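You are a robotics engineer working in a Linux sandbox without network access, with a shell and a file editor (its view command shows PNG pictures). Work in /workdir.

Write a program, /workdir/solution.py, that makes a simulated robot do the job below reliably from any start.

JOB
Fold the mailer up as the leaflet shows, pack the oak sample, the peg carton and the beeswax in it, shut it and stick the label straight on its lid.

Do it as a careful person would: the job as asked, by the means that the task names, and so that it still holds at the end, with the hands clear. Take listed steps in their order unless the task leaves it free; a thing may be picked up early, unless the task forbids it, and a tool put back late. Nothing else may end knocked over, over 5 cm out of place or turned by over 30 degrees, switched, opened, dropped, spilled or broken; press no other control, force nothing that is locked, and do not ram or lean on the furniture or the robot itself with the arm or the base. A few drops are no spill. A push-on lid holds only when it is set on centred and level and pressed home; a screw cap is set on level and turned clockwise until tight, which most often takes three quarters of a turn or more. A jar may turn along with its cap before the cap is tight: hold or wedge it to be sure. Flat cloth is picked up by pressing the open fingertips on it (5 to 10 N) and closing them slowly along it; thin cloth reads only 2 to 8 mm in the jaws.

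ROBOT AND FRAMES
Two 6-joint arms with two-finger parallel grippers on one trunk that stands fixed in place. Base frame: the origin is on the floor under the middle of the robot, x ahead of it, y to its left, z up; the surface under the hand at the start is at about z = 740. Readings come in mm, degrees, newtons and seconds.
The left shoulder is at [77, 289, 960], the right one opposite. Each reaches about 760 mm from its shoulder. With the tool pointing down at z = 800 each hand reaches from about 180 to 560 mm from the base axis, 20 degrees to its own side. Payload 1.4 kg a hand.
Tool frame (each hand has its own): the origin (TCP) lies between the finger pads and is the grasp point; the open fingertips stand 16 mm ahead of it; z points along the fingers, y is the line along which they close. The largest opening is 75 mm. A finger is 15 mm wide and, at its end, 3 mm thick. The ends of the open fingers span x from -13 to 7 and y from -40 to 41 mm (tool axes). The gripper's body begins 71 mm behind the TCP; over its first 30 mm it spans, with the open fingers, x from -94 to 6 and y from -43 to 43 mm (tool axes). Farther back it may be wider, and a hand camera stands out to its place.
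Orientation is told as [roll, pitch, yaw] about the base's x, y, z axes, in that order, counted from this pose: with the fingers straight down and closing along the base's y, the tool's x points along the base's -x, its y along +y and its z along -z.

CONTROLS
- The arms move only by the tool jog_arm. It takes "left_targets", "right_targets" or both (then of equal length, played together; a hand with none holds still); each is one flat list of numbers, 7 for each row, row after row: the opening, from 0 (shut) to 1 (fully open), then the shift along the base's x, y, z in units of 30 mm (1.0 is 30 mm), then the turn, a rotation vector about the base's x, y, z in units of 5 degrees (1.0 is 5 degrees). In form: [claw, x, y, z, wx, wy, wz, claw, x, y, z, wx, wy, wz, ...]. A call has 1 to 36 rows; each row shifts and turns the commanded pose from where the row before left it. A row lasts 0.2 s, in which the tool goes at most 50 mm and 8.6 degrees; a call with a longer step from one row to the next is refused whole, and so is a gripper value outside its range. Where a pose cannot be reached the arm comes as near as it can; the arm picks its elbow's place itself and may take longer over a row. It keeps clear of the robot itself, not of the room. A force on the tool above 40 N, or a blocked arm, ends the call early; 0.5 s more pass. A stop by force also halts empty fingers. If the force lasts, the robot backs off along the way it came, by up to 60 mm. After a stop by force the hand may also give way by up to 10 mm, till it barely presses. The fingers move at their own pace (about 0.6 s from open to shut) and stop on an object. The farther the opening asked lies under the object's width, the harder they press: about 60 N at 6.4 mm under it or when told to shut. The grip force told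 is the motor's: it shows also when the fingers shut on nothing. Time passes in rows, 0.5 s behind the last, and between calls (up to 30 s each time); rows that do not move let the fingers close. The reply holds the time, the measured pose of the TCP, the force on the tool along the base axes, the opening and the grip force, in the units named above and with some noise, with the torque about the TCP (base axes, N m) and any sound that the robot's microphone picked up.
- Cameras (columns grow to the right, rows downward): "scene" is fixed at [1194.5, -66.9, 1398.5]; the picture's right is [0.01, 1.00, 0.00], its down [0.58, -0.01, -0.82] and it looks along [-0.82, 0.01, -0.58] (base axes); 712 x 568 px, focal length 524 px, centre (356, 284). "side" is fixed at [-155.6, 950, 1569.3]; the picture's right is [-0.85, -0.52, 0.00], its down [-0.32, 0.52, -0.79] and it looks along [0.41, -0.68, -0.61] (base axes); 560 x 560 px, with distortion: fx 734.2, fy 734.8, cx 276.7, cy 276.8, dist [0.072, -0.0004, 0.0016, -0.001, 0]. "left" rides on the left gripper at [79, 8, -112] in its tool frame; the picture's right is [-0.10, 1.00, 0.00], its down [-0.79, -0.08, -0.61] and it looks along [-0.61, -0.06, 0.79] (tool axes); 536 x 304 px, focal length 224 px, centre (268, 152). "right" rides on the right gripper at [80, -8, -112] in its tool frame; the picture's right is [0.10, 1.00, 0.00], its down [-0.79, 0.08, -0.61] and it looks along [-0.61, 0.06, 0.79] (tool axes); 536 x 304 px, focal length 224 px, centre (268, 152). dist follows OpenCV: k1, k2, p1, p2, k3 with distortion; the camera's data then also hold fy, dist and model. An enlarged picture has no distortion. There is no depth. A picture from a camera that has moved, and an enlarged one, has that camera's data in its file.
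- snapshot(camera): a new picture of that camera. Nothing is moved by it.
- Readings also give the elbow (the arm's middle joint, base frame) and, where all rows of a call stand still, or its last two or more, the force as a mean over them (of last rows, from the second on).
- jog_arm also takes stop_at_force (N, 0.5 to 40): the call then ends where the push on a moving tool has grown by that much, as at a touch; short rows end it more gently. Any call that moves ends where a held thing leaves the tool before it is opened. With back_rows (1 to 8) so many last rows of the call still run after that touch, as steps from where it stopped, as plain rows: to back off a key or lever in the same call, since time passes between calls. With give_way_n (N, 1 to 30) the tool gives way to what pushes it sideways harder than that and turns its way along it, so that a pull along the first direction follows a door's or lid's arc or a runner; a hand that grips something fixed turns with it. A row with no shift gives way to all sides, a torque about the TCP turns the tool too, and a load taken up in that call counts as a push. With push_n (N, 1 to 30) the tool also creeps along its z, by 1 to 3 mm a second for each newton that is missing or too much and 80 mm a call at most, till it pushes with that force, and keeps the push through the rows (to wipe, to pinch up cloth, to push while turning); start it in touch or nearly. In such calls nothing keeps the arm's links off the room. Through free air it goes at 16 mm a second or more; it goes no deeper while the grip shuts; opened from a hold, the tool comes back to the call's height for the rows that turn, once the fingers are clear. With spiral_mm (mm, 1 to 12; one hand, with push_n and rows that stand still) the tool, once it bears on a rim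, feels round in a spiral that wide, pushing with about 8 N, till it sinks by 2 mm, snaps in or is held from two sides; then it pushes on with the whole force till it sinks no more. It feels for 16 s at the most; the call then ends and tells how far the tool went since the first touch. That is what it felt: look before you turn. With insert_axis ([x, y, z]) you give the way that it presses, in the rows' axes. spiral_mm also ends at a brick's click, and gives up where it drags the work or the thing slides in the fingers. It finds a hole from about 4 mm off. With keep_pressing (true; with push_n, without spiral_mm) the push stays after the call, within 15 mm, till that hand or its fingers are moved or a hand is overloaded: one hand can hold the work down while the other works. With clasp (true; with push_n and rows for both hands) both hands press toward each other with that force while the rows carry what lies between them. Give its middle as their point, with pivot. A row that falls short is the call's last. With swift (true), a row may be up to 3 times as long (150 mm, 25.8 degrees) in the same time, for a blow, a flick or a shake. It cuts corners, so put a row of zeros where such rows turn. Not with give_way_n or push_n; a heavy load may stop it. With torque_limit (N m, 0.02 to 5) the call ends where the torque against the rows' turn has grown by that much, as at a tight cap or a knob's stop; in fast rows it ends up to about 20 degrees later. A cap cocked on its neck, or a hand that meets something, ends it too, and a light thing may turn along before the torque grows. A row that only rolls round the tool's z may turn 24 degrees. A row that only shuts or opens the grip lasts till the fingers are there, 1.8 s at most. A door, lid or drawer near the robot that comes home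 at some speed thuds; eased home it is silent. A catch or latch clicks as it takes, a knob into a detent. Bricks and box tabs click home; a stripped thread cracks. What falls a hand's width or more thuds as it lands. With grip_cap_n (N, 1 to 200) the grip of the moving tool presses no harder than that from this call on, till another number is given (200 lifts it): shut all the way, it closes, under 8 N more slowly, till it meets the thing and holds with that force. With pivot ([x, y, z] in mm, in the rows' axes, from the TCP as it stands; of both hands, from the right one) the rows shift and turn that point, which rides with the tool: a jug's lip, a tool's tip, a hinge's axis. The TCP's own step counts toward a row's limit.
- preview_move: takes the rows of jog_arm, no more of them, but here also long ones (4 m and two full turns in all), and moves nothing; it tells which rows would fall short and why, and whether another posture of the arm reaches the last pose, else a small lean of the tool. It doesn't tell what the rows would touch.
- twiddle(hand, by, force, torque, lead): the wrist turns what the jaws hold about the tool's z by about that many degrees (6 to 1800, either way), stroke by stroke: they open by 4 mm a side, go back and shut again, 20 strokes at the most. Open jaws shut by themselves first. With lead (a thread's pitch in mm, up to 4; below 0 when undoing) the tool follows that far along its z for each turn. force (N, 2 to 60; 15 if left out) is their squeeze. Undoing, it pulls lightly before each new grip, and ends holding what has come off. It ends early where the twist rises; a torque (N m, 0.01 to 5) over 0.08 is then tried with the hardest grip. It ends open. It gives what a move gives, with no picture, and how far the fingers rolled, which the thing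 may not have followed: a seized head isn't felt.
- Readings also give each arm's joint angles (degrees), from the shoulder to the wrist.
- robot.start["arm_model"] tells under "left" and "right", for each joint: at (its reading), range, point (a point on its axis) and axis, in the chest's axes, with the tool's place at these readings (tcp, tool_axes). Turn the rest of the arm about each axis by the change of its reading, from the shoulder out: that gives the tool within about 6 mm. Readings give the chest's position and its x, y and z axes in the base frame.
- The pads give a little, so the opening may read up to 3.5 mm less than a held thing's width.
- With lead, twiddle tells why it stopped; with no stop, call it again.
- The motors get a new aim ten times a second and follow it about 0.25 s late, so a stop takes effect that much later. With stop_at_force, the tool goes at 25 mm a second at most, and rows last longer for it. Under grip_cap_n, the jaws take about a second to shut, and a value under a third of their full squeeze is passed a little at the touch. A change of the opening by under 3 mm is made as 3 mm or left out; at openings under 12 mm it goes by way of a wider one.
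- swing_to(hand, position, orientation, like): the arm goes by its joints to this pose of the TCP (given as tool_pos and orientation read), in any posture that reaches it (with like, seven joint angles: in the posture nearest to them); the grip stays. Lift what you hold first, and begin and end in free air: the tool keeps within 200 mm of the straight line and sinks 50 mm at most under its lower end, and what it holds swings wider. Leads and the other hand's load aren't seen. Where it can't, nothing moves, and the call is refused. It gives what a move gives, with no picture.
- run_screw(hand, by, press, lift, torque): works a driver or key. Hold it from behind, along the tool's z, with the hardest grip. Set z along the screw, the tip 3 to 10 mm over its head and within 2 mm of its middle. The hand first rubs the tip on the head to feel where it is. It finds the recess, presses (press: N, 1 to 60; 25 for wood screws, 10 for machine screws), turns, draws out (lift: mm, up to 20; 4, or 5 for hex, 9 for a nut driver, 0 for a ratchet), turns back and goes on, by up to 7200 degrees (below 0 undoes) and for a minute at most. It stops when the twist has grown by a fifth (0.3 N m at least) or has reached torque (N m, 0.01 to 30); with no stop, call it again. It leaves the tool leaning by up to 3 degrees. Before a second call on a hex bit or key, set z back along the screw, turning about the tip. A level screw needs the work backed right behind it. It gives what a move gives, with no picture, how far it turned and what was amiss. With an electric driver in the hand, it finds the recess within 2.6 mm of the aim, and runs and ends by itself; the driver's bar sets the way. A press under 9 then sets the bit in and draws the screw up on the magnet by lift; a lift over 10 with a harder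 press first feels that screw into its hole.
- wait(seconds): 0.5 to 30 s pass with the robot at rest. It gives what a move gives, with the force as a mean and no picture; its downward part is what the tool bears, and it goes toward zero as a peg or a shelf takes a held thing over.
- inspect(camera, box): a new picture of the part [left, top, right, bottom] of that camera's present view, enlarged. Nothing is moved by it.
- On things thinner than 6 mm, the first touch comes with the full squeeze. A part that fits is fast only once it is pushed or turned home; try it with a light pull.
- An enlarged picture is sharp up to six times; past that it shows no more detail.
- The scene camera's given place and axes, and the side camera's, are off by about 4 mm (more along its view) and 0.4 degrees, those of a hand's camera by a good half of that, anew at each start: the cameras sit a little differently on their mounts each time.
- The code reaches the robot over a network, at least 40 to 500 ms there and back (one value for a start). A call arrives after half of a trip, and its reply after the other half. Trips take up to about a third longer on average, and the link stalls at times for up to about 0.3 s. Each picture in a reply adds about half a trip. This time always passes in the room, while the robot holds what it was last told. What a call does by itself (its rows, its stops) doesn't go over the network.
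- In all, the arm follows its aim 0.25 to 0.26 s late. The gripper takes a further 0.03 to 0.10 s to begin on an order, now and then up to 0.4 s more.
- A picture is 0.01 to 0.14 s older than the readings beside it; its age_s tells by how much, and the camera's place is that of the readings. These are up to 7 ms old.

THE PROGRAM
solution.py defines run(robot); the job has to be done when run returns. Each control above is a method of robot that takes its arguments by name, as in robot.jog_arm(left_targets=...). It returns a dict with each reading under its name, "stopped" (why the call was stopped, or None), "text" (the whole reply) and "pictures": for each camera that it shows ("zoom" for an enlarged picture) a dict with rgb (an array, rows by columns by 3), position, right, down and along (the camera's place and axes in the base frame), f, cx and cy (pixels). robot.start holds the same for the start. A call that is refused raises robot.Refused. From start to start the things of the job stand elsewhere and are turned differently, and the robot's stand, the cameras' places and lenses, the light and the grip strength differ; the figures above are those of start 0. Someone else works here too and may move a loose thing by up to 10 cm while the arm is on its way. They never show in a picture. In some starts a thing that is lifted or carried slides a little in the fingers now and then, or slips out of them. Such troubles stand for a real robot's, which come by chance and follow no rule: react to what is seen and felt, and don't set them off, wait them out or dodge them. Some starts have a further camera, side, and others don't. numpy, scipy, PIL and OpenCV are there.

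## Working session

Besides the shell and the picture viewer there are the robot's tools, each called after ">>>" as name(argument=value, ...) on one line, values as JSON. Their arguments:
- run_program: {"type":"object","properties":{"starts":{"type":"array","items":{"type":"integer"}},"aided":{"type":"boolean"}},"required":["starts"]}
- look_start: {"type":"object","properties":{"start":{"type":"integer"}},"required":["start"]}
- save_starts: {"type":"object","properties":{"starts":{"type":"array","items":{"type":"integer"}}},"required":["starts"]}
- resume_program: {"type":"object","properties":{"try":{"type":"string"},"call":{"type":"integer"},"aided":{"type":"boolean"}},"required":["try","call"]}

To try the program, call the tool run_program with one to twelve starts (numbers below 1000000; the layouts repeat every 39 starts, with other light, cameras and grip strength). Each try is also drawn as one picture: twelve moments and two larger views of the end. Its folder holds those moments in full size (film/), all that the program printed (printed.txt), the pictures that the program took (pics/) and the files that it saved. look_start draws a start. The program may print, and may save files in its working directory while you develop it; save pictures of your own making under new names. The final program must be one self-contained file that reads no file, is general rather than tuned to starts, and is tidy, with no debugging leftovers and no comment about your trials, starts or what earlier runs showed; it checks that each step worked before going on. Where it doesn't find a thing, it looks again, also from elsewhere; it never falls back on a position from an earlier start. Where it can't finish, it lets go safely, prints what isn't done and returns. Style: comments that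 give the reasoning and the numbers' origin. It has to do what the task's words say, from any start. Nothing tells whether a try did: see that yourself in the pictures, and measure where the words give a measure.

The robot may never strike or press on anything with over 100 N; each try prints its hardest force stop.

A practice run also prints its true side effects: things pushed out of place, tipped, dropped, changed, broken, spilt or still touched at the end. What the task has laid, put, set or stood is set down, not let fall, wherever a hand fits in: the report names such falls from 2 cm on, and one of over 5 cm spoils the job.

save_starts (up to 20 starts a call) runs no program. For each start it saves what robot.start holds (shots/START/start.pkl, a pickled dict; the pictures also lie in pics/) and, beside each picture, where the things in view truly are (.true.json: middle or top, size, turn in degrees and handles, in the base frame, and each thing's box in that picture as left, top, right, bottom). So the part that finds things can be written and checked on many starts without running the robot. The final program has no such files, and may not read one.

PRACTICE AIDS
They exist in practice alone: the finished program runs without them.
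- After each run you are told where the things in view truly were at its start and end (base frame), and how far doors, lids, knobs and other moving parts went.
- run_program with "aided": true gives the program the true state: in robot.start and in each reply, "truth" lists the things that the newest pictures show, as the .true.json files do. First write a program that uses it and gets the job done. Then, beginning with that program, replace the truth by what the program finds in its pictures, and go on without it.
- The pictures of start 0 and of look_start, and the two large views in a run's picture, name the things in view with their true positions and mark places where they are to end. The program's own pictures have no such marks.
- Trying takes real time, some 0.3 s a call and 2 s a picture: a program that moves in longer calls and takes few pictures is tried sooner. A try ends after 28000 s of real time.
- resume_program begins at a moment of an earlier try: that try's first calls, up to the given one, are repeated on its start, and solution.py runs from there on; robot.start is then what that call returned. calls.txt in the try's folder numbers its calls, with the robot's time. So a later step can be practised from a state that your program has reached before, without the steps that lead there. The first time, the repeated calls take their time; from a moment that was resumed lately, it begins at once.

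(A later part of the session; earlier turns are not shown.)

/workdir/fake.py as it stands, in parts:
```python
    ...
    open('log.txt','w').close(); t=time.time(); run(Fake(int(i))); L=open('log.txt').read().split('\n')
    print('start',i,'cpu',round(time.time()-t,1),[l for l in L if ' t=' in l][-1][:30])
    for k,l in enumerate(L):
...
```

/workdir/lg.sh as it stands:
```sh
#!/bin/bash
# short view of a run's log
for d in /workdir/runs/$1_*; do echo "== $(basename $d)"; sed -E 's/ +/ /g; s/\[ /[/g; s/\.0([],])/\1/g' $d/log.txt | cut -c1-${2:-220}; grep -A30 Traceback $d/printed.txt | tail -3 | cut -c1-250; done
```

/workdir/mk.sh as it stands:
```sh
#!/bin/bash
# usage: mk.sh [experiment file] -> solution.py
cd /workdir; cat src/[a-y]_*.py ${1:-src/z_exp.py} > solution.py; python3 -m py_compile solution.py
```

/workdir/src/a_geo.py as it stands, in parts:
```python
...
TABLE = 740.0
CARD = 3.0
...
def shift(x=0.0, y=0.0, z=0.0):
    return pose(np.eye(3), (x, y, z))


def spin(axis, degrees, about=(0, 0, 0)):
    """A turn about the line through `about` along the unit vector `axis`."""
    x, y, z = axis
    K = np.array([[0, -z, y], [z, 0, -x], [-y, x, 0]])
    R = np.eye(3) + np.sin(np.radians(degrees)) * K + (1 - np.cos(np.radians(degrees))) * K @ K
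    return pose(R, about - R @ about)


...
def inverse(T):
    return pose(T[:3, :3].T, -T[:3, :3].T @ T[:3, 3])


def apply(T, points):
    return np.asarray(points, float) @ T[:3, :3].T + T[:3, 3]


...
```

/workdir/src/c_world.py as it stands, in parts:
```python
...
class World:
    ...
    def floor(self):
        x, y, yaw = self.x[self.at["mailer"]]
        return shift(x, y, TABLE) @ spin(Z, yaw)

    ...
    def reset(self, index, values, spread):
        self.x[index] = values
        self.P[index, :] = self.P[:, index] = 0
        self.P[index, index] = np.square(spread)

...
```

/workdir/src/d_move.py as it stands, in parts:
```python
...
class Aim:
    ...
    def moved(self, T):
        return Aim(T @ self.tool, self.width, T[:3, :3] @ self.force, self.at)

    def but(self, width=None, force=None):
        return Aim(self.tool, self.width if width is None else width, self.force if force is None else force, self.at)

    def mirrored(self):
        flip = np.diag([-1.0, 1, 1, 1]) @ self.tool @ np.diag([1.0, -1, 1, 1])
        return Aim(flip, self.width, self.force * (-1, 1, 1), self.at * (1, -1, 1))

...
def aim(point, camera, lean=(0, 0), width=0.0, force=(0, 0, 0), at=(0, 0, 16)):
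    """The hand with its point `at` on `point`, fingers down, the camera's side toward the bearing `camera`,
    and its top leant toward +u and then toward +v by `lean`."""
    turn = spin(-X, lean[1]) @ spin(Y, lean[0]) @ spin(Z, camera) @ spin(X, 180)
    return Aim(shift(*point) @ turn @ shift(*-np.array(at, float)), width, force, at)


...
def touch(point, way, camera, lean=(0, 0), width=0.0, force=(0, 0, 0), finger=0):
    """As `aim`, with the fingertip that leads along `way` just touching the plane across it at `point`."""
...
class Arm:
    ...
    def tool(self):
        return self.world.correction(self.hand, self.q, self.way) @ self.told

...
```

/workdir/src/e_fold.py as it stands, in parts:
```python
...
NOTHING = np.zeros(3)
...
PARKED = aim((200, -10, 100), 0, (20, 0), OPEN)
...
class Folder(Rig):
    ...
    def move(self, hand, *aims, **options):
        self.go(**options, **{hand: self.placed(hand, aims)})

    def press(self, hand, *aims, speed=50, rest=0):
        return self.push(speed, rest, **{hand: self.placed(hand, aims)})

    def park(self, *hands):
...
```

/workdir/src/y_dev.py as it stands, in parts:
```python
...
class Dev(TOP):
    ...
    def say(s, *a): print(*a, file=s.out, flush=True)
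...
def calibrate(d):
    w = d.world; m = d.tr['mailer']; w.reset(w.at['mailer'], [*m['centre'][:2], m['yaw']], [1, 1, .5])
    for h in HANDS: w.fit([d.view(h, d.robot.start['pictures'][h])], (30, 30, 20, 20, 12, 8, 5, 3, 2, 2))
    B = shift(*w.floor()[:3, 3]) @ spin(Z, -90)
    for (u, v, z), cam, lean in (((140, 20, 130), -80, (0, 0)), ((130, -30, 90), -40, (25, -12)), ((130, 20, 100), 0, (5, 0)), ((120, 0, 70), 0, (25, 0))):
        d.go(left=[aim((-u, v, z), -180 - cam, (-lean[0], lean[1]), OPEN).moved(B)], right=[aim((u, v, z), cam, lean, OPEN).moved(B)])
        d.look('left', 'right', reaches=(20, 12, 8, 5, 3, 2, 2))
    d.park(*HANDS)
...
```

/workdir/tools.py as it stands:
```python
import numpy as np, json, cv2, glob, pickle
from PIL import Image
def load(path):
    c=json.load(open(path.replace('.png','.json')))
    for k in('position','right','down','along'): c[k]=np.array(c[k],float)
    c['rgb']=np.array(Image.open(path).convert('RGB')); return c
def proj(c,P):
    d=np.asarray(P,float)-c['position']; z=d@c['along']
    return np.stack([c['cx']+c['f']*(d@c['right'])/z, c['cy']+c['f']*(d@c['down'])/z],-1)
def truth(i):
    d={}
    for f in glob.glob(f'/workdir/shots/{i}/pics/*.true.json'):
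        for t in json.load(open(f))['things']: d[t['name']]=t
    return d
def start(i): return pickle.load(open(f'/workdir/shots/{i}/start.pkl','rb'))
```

>>> resume_program(try="runs/027_start7", call=14, aided=true)

```text
start 7: the program ran to its end; ended at 66 s after 36 calls; force stops 0; side effects: care box is still touched; picture: runs/028_start7/film.png
truly, at the start (base frame, mm): mailer middle [366.0, -20.0, 741.0], turned -87.0 degrees; oak sample middle [531.0, 375.0, 748.0], turned -112.0 degrees; mailer inside top [370.0, -19.0, 743.0], turned -87.0 degrees; peg carton middle [423.0, 370.0, 748.0], turned -75.0 degrees; beeswax middle [318.0, 352.0, 748.0], turned 148.0 degrees; label middle [393.0, -336.0, 815.0], turned -83.0 degrees; mailer front wall middle [273.0, -24.0, 741.0], turned to 0.0 degrees (shut 90.0, open 0.0); mailer left inner wall middle [357.0, 183.0, 741.0], turned to 0.0 degrees (shut 90.0, open 0.0); mailer right front ear middle [279.0, -140.0, 741.0], turned to -0.0 degrees (shut 90.0, open 0.0); mailer left wall top middle [359.0, 146.0, 741.0], turned to 0.0 degrees (shut 90.0, open 0.0); mailer left front ear middle [269.0, 93.0, 741.0], turned to -0.0 degrees (shut 90.0, open 0.0); mailer left outer wall middle [360.0, 108.0, 741.0], turned to -0.0 degrees (shut 90.0, open 0.0); mailer right outer wall middle [371.0, -147.0, 741.0], turned to -0.0 degrees (shut 90.0, open 0.0); mailer right wall top middle [373.0, -185.0, 741.0], turned to 0.0 degrees (shut 90.0, open 0.0); mailer back wall middle [459.0, -16.0, 741.0], turned to -0.0 degrees (shut 90.0, open 0.0); mailer left back ear middle [453.0, 101.0, 741.0], turned to 0.0 degrees (shut 90.0, open 0.0)
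truly, at the end (base frame, mm): mailer middle [315.0, -28.0, 741.0], turned -85.0 degrees; oak sample middle [531.0, 375.0, 748.0], turned -112.0 degrees; mailer inside top [319.0, -28.0, 743.0], turned -85.0 degrees; peg carton middle [423.0, 370.0, 748.0], turned -75.0 degrees; beeswax middle [318.0, 352.0, 748.0], turned 148.0 degrees; label middle [393.0, -336.0, 815.0], turned -83.0 degrees; mailer front wall middle [222.0, -36.0, 742.0], turned to 0.0 degrees (shut 90.0, open 0.0); mailer back wall middle [408.0, -20.0, 742.0], turned to 0.0 degrees (shut 90.0, open 0.0); mailer right inner wall middle [331.0, -230.0, 742.0], turned to -0.0 degrees (shut 90.0, open 0.0); mailer left outer wall middle [304.0, 100.0, 742.0], turned to 0.0 degrees (shut 90.0, open 0.0); mailer right wall top middle [328.0, -193.0, 742.0], turned to 0.0 degrees (shut 90.0, open 0.0); mailer right outer wall middle [325.0, -156.0, 742.0], turned to 0.0 degrees (shut 90.0, open 0.0); mailer left front ear middle [214.0, 80.0, 742.0], turned to 0.0 degrees (shut 90.0, open 0.0); label feeder middle [426.0, -332.0, 777.0], turned -83.0 degrees; mailer left back ear middle [397.0, 95.0, 742.0], turned to 0.0 degrees (shut 90.0, open 0.0); mailer right back ear middle [416.0, -136.0, 742.0], turned to 0.0 degrees (shut 90.0, open 0.0)
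truly, parts that move: mailer front wall turns from 90 (shut) to 0 (open) degrees: 0 at the start, 0 to 0 on the way, 0 at the end; mailer left inner wall turns from 90 (shut) to 0 (open) degrees: 0 at the start, 0 to 0 on the way, 0 at the end; mailer right front ear turns from 90 (shut) to 0 (open) degrees: -0 at the start, -0 to -0 on the way, -0 at the end; mailer left wall top turns from 90 (shut) to 0 (open) degrees: 0 at the start, 0 to 0 on the way, -0 at the end; mailer left front ear turns from 90 (shut) to 0 (open) degrees: -0 at the start, -0 to -0 on the way, 0 at the end; mailer left outer wall turns from 90 (shut) to 0 (open) degrees: -0 at the start, -0 to -0 on the way, 0 at the end; mailer right outer wall turns from 90 (shut) to 0 (open) degrees: -0 at the start, -0 to -0 on the way, 0 at the end; mailer right wall top turns from 90 (shut) to 0 (open) degrees: 0 at the start, 0 to 0 on the way, 0 at the end
Traceback (most recent call last):
  File "solution.py", line 1031, in run
    step(); d.checkpoint(name)
    ~~~~^^
  File "solution.py", line 1054, in test
    m, g = M(), H(); d.press(h, down.but(force=-force * Z).moved(T), speed=speed, rest=1); dm, dh = M() - m, H() - g
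                     ~~~~~~~^^^^^^^^^^^^^^^^^^^^^^^^^^^^^^^^^^^^^^^^^^^^^^^^^^^^^^^^^^^^^
  File "solution.py", line 816, in press
    return self.push(speed, rest, **{hand: self.placed(hand, aims)})
           ~~~~~~~~~^^^^^^^^^^^^^^^^^^^^^^^^^^^^^^^^^^^^^^^^^^^^^^^^
  File "solution.py", line 756, in push
    return self.play(paths, speed, rest)
           ~~~~~~~~~^^^^^^^^^^^^^^^^^^^^
  File "solution.py", line 731, in play
    raise Hindered(reply["stopped"] or "a pose was out of reach")
<run_path>.Hindered: a pose was out of reach
```

```bash
cd /workdir; ./lg.sh 028; head -20 runs/028*/calls.txt | cut -c1-100
```

```text
== 028_start7
resumed /workdir/ckpt/7_cal_10.8.pkl 10.8
20 6 40: 18/33,0/-0 6/13,0/1 4/8,0/2 1/7,0/-3 2/10,0/-14 0/8,0/13 
20 12 40: 16/27,1/-1 0/6,0/1 0/5,0/2 0/5,0/-2 0/9,0/-13 0/8,0/13 
20 12 120: 14/29,1/-0 1/6,0/0 0/4,0/3 0/4,0/-3 0/9,0/-13 0/8,0/13 
 50 ['left hand out of reach, approached as far as the arm can: row 1 (row 1: the arm would meet the other arm; short by 6.0 mm and 1.0 degrees)']
    raise Hindered(reply["stopped"] or "a pose was out of reach")
<run_path>.Hindered: a pose was out of reach

1 2.0 s jog_arm
2 2.0 s snapshot
3 2.1 s snapshot
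4 4.2 s jog_arm
5 4.3 s snapshot
6 4.4 s snapshot
7 6.5 s jog_arm
8 6.5 s snapshot
9 6.6 s snapshot
10 8.1 s jog_arm
11 8.2 s snapshot
12 8.2 s snapshot
13 9.8 s jog_arm
14 10.8 s wait
15 12.8 s jog_arm
16 14.2 s jog_arm
17 16.4 s jog_arm
18 18.6 s jog_arm
19 20.4 s jog_arm
20 22.1 s jog_arm
```

```bash
cd /workdir; cat > src/z_exp.py <<'EOF'
def stages(d):
    def test():
        w = d.world; h = 'left'; arm = d.arms[h]
        def M(): m = d.tr['mailer']; return np.array([*m['centre'][:2], m['yaw']])
        def H(): T = arm.tool(); return np.array([*apply(T, (0, 0, 16))[:2], np.degrees(np.arctan2(T[1, 0], T[0, 0]))])
        d.move('right', PARKED.moved(shift(90, 0, 40)))
        for lean, width, force, speed in ((0, 75, 5, 40), (-10, 75, 5, 40), (0, 0, 5, 40), (0, 75, 3, 40)):
            w.reset(w.at['mailer'], M(), [1, 1, .5])
            down = touch((40, 0, CARD), -Z, 0, (lean, 0), width)
            d.move(h, down.moved(shift(z=20)), down.moved(shift(z=5))); d.press(h, down, down.but(force=-force * Z), rest=1)
            out = f'{lean} {width} {force}: '
            for T in (shift(0, -40, 0), shift(0, 20, 0), shift(-40, 0, 0), shift(20, 0, 0), spin(Z, 15, (40, 0, 0))):
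                m, g = M(), H(); d.press(h, down.but(force=-force * Z).moved(T), speed=speed, rest=1); dm, dh = M() - m, H() - g
                out += f'{np.linalg.norm(dm[:2]):.0f}/{np.linalg.norm(dh[:2]):.0f},{dm[2]:.0f}/{(dh[2] + 180) % 360 - 180:.0f}  '
            d.say(out); d.press(h, arm.aim.moved(inverse(w.floor())).mirrored().but(force=NOTHING)); d.move(h, down.moved(shift(z=30)))
        d.park('left'); h = 'right'; arm = d.arms[h]
        for spot, way, cam, f in (((190, 56), -Y, -90, 1.5), ((190, -56), Y, 0, 1.5), ((235, 0), -X, -90, 2.5)):
            w.reset(w.at['mailer'], M(), [1, 1, .5])
            a = touch((*(np.array(spot) - 12 * way[:2]), 0), -Z, cam, 5 * way[:2], 0)
            d.move(h, a.moved(shift(z=40)), a.moved(shift(z=5)), within=1.5); d.press(h, a.but(force=-3 * Z), rest=1)
            out = f'push {spot}: '
            for k in (35, 60):
                m, g = M(), H(); d.press(h, a.but(force=-f * Z + 2.5 * way).moved(shift(*k * way)), speed=50, rest=1)
                out += f'{M() - m} hand {(H() - g)[:2]} z={apply(arm.tool(), (0, 0, 16.3))[2] - TABLE:.1f} | '
            d.say(out); d.move(h, a.moved(shift(*45 * way + 40 * Z)))
    return [('cal', lambda: calibrate(d)), ('t', test)]
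EOF
sed -i "s/\[l for l in L if ' t=' in l\]\[-1\]\[:30\]/([''] + [l for l in L if ' t=' in l])[-1][:30]/" fake.py; ./mk.sh; V=7 python3 fake.py 7
```

```text
start 7 cpu 2.3 
```

>>> resume_program(try="runs/027_start7", call=14, aided=true)

```text
start 7: the program ran to its end; ended at 105 s after 59 calls; force stops 0; side effects: none; picture: runs/029_start7/film.png
truly, at the start (base frame, mm): mailer middle [366.0, -20.0, 741.0], turned -87.0 degrees; oak sample middle [531.0, 375.0, 748.0], turned -112.0 degrees; mailer inside top [370.0, -19.0, 743.0], turned -87.0 degrees; peg carton middle [423.0, 370.0, 748.0], turned -75.0 degrees; beeswax middle [318.0, 352.0, 748.0], turned 148.0 degrees; label middle [393.0, -336.0, 815.0], turned -83.0 degrees; mailer front wall middle [273.0, -24.0, 741.0], turned to 0.0 degrees (shut 90.0, open 0.0); mailer left inner wall middle [357.0, 183.0, 741.0], turned to 0.0 degrees (shut 90.0, open 0.0); mailer right front ear middle [279.0, -140.0, 741.0], turned to -0.0 degrees (shut 90.0, open 0.0); mailer left wall top middle [359.0, 146.0, 741.0], turned to 0.0 degrees (shut 90.0, open 0.0); mailer left front ear middle [269.0, 93.0, 741.0], turned to -0.0 degrees (shut 90.0, open 0.0); mailer left outer wall middle [360.0, 108.0, 741.0], turned to -0.0 degrees (shut 90.0, open 0.0); mailer right outer wall middle [371.0, -147.0, 741.0], turned to -0.0 degrees (shut 90.0, open 0.0); mailer right wall top middle [373.0, -185.0, 741.0], turned to 0.0 degrees (shut 90.0, open 0.0); mailer back wall middle [459.0, -16.0, 741.0], turned to -0.0 degrees (shut 90.0, open 0.0); mailer left back ear middle [453.0, 101.0, 741.0], turned to 0.0 degrees (shut 90.0, open 0.0)
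truly, at the end (base frame, mm): mailer middle [397.0, 66.0, 742.0], turned -95.0 degrees; oak sample middle [531.0, 375.0, 748.0], turned -112.0 degrees; mailer inside top [401.0, 65.0, 743.0], turned -95.0 degrees; peg carton middle [423.0, 370.0, 748.0], turned -75.0 degrees; beeswax middle [318.0, 352.0, 748.0], turned 148.0 degrees; label middle [393.0, -336.0, 815.0], turned -83.0 degrees; mailer right inner wall middle [379.0, -136.0, 742.0], turned to -0.0 degrees (shut 90.0, open 0.0); mailer right wall top middle [382.0, -99.0, 742.0], turned to -0.0 degrees (shut 90.0, open 0.0); mailer left outer wall middle [409.0, 193.0, 742.0], turned to -0.0 degrees (shut 90.0, open 0.0); mailer left wall top middle [412.0, 231.0, 742.0], turned to 0.0 degrees (shut 90.0, open 0.0); mailer left front ear middle [316.0, 190.0, 742.0], turned to 0.0 degrees (shut 90.0, open 0.0); mailer right outer wall middle [386.0, -62.0, 742.0], turned to 0.0 degrees (shut 90.0, open 0.0); mailer left inner wall middle [416.0, 268.0, 742.0], turned to 0.0 degrees (shut 90.0, open 0.0); label feeder middle [426.0, -332.0, 777.0], turned -83.0 degrees; mailer right front ear middle [295.0, -42.0, 742.0], turned to 0.0 degrees (shut 90.0, open 0.0); mailer left back ear middle [500.0, 173.0, 742.0], turned to 0.0 degrees (shut 90.0, open 0.0)
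truly, parts that move: mailer front wall turns from 90 (shut) to 0 (open) degrees: 0 at the start, 0 to 0 on the way, 0 at the end; mailer left inner wall turns from 90 (shut) to 0 (open) degrees: 0 at the start, 0 to 0 on the way, 0 at the end; mailer right front ear turns from 90 (shut) to 0 (open) degrees: -0 at the start, -0 to -0 on the way, 0 at the end; mailer left wall top turns from 90 (shut) to 0 (open) degrees: 0 at the start, 0 to 0 on the way, 0 at the end; mailer left front ear turns from 90 (shut) to 0 (open) degrees: -0 at the start, -0 to -0 on the way, 0 at the end; mailer left outer wall turns from 90 (shut) to 0 (open) degrees: -0 at the start, -0 to -0 on the way, -0 at the end; mailer right outer wall turns from 90 (shut) to 0 (open) degrees: -0 at the start, -0 to -0 on the way, 0 at the end; mailer right wall top turns from 90 (shut) to 0 (open) degrees: 0 at the start, 0 to 0 on the way, -0 at the end
```

```bash
cd /workdir; ./lg.sh 029
```

```text
== 029_start7
resumed /workdir/ckpt/7_cal_10.8.pkl 10.8
0 75 5: 14/26,1/-0 20/34,-2/0 13/24,1/1 12/25,-1/-1 0/5,0/-14 
-10 75 5: 16/31,0/-0 25/40,-1/0 15/29,1/1 18/32,-2/-0 1/9,0/-15 
0 0 5: 14/28,1/-0 17/26,-1/0 15/22,1/1 14/26,-1/-1 0/3,0/-14 
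0 75 3: 11/33,0/0 20/44,-1/-0 13/33,1/0 15/39,-1/-0 2/3,-1/-14 
push (190, 56): [-12. 6. -5.] hand [-31.9 2.3] z=1.8 | [-10. 3. -4.] hand [-25.4 -0.9] z=1.7 | 
push (190, -56): [13. 0. 4.] hand [38. -11.2] z=1.0 | [16. 2. 5.] hand [30.9 -2.4] z=1.5 | 
push (235, 0): [6. 27. -1.] hand [0. 36.3] z=1.2 | [6. 26. -1.] hand [2. 25.8] z=1.0 | 
== t done at call 73 t=105
```

```bash
cd /workdir; ls; wc -l src/*.py
```

```text
__pycache__
body.py
caps.py
capsfit.py
ckpt
dv.py
fake.py
lg.sh
lib0.py
mk.sh
mont.py
old
pics
plan.py
runs
shots
solution.py
src
start0
t1.py
t10.py
t11.py
t12.py
t2.py
t3.py
t5.py
t6.py
t7.py
t8.py
t9.py
tmp
tools.py
  195 src/a_geo.py
  210 src/b_see.py
  150 src/c_world.py
  213 src/d_move.py
  191 src/e_fold.py
   83 src/y_dev.py
   26 src/z_exp.py
 1068 total
```

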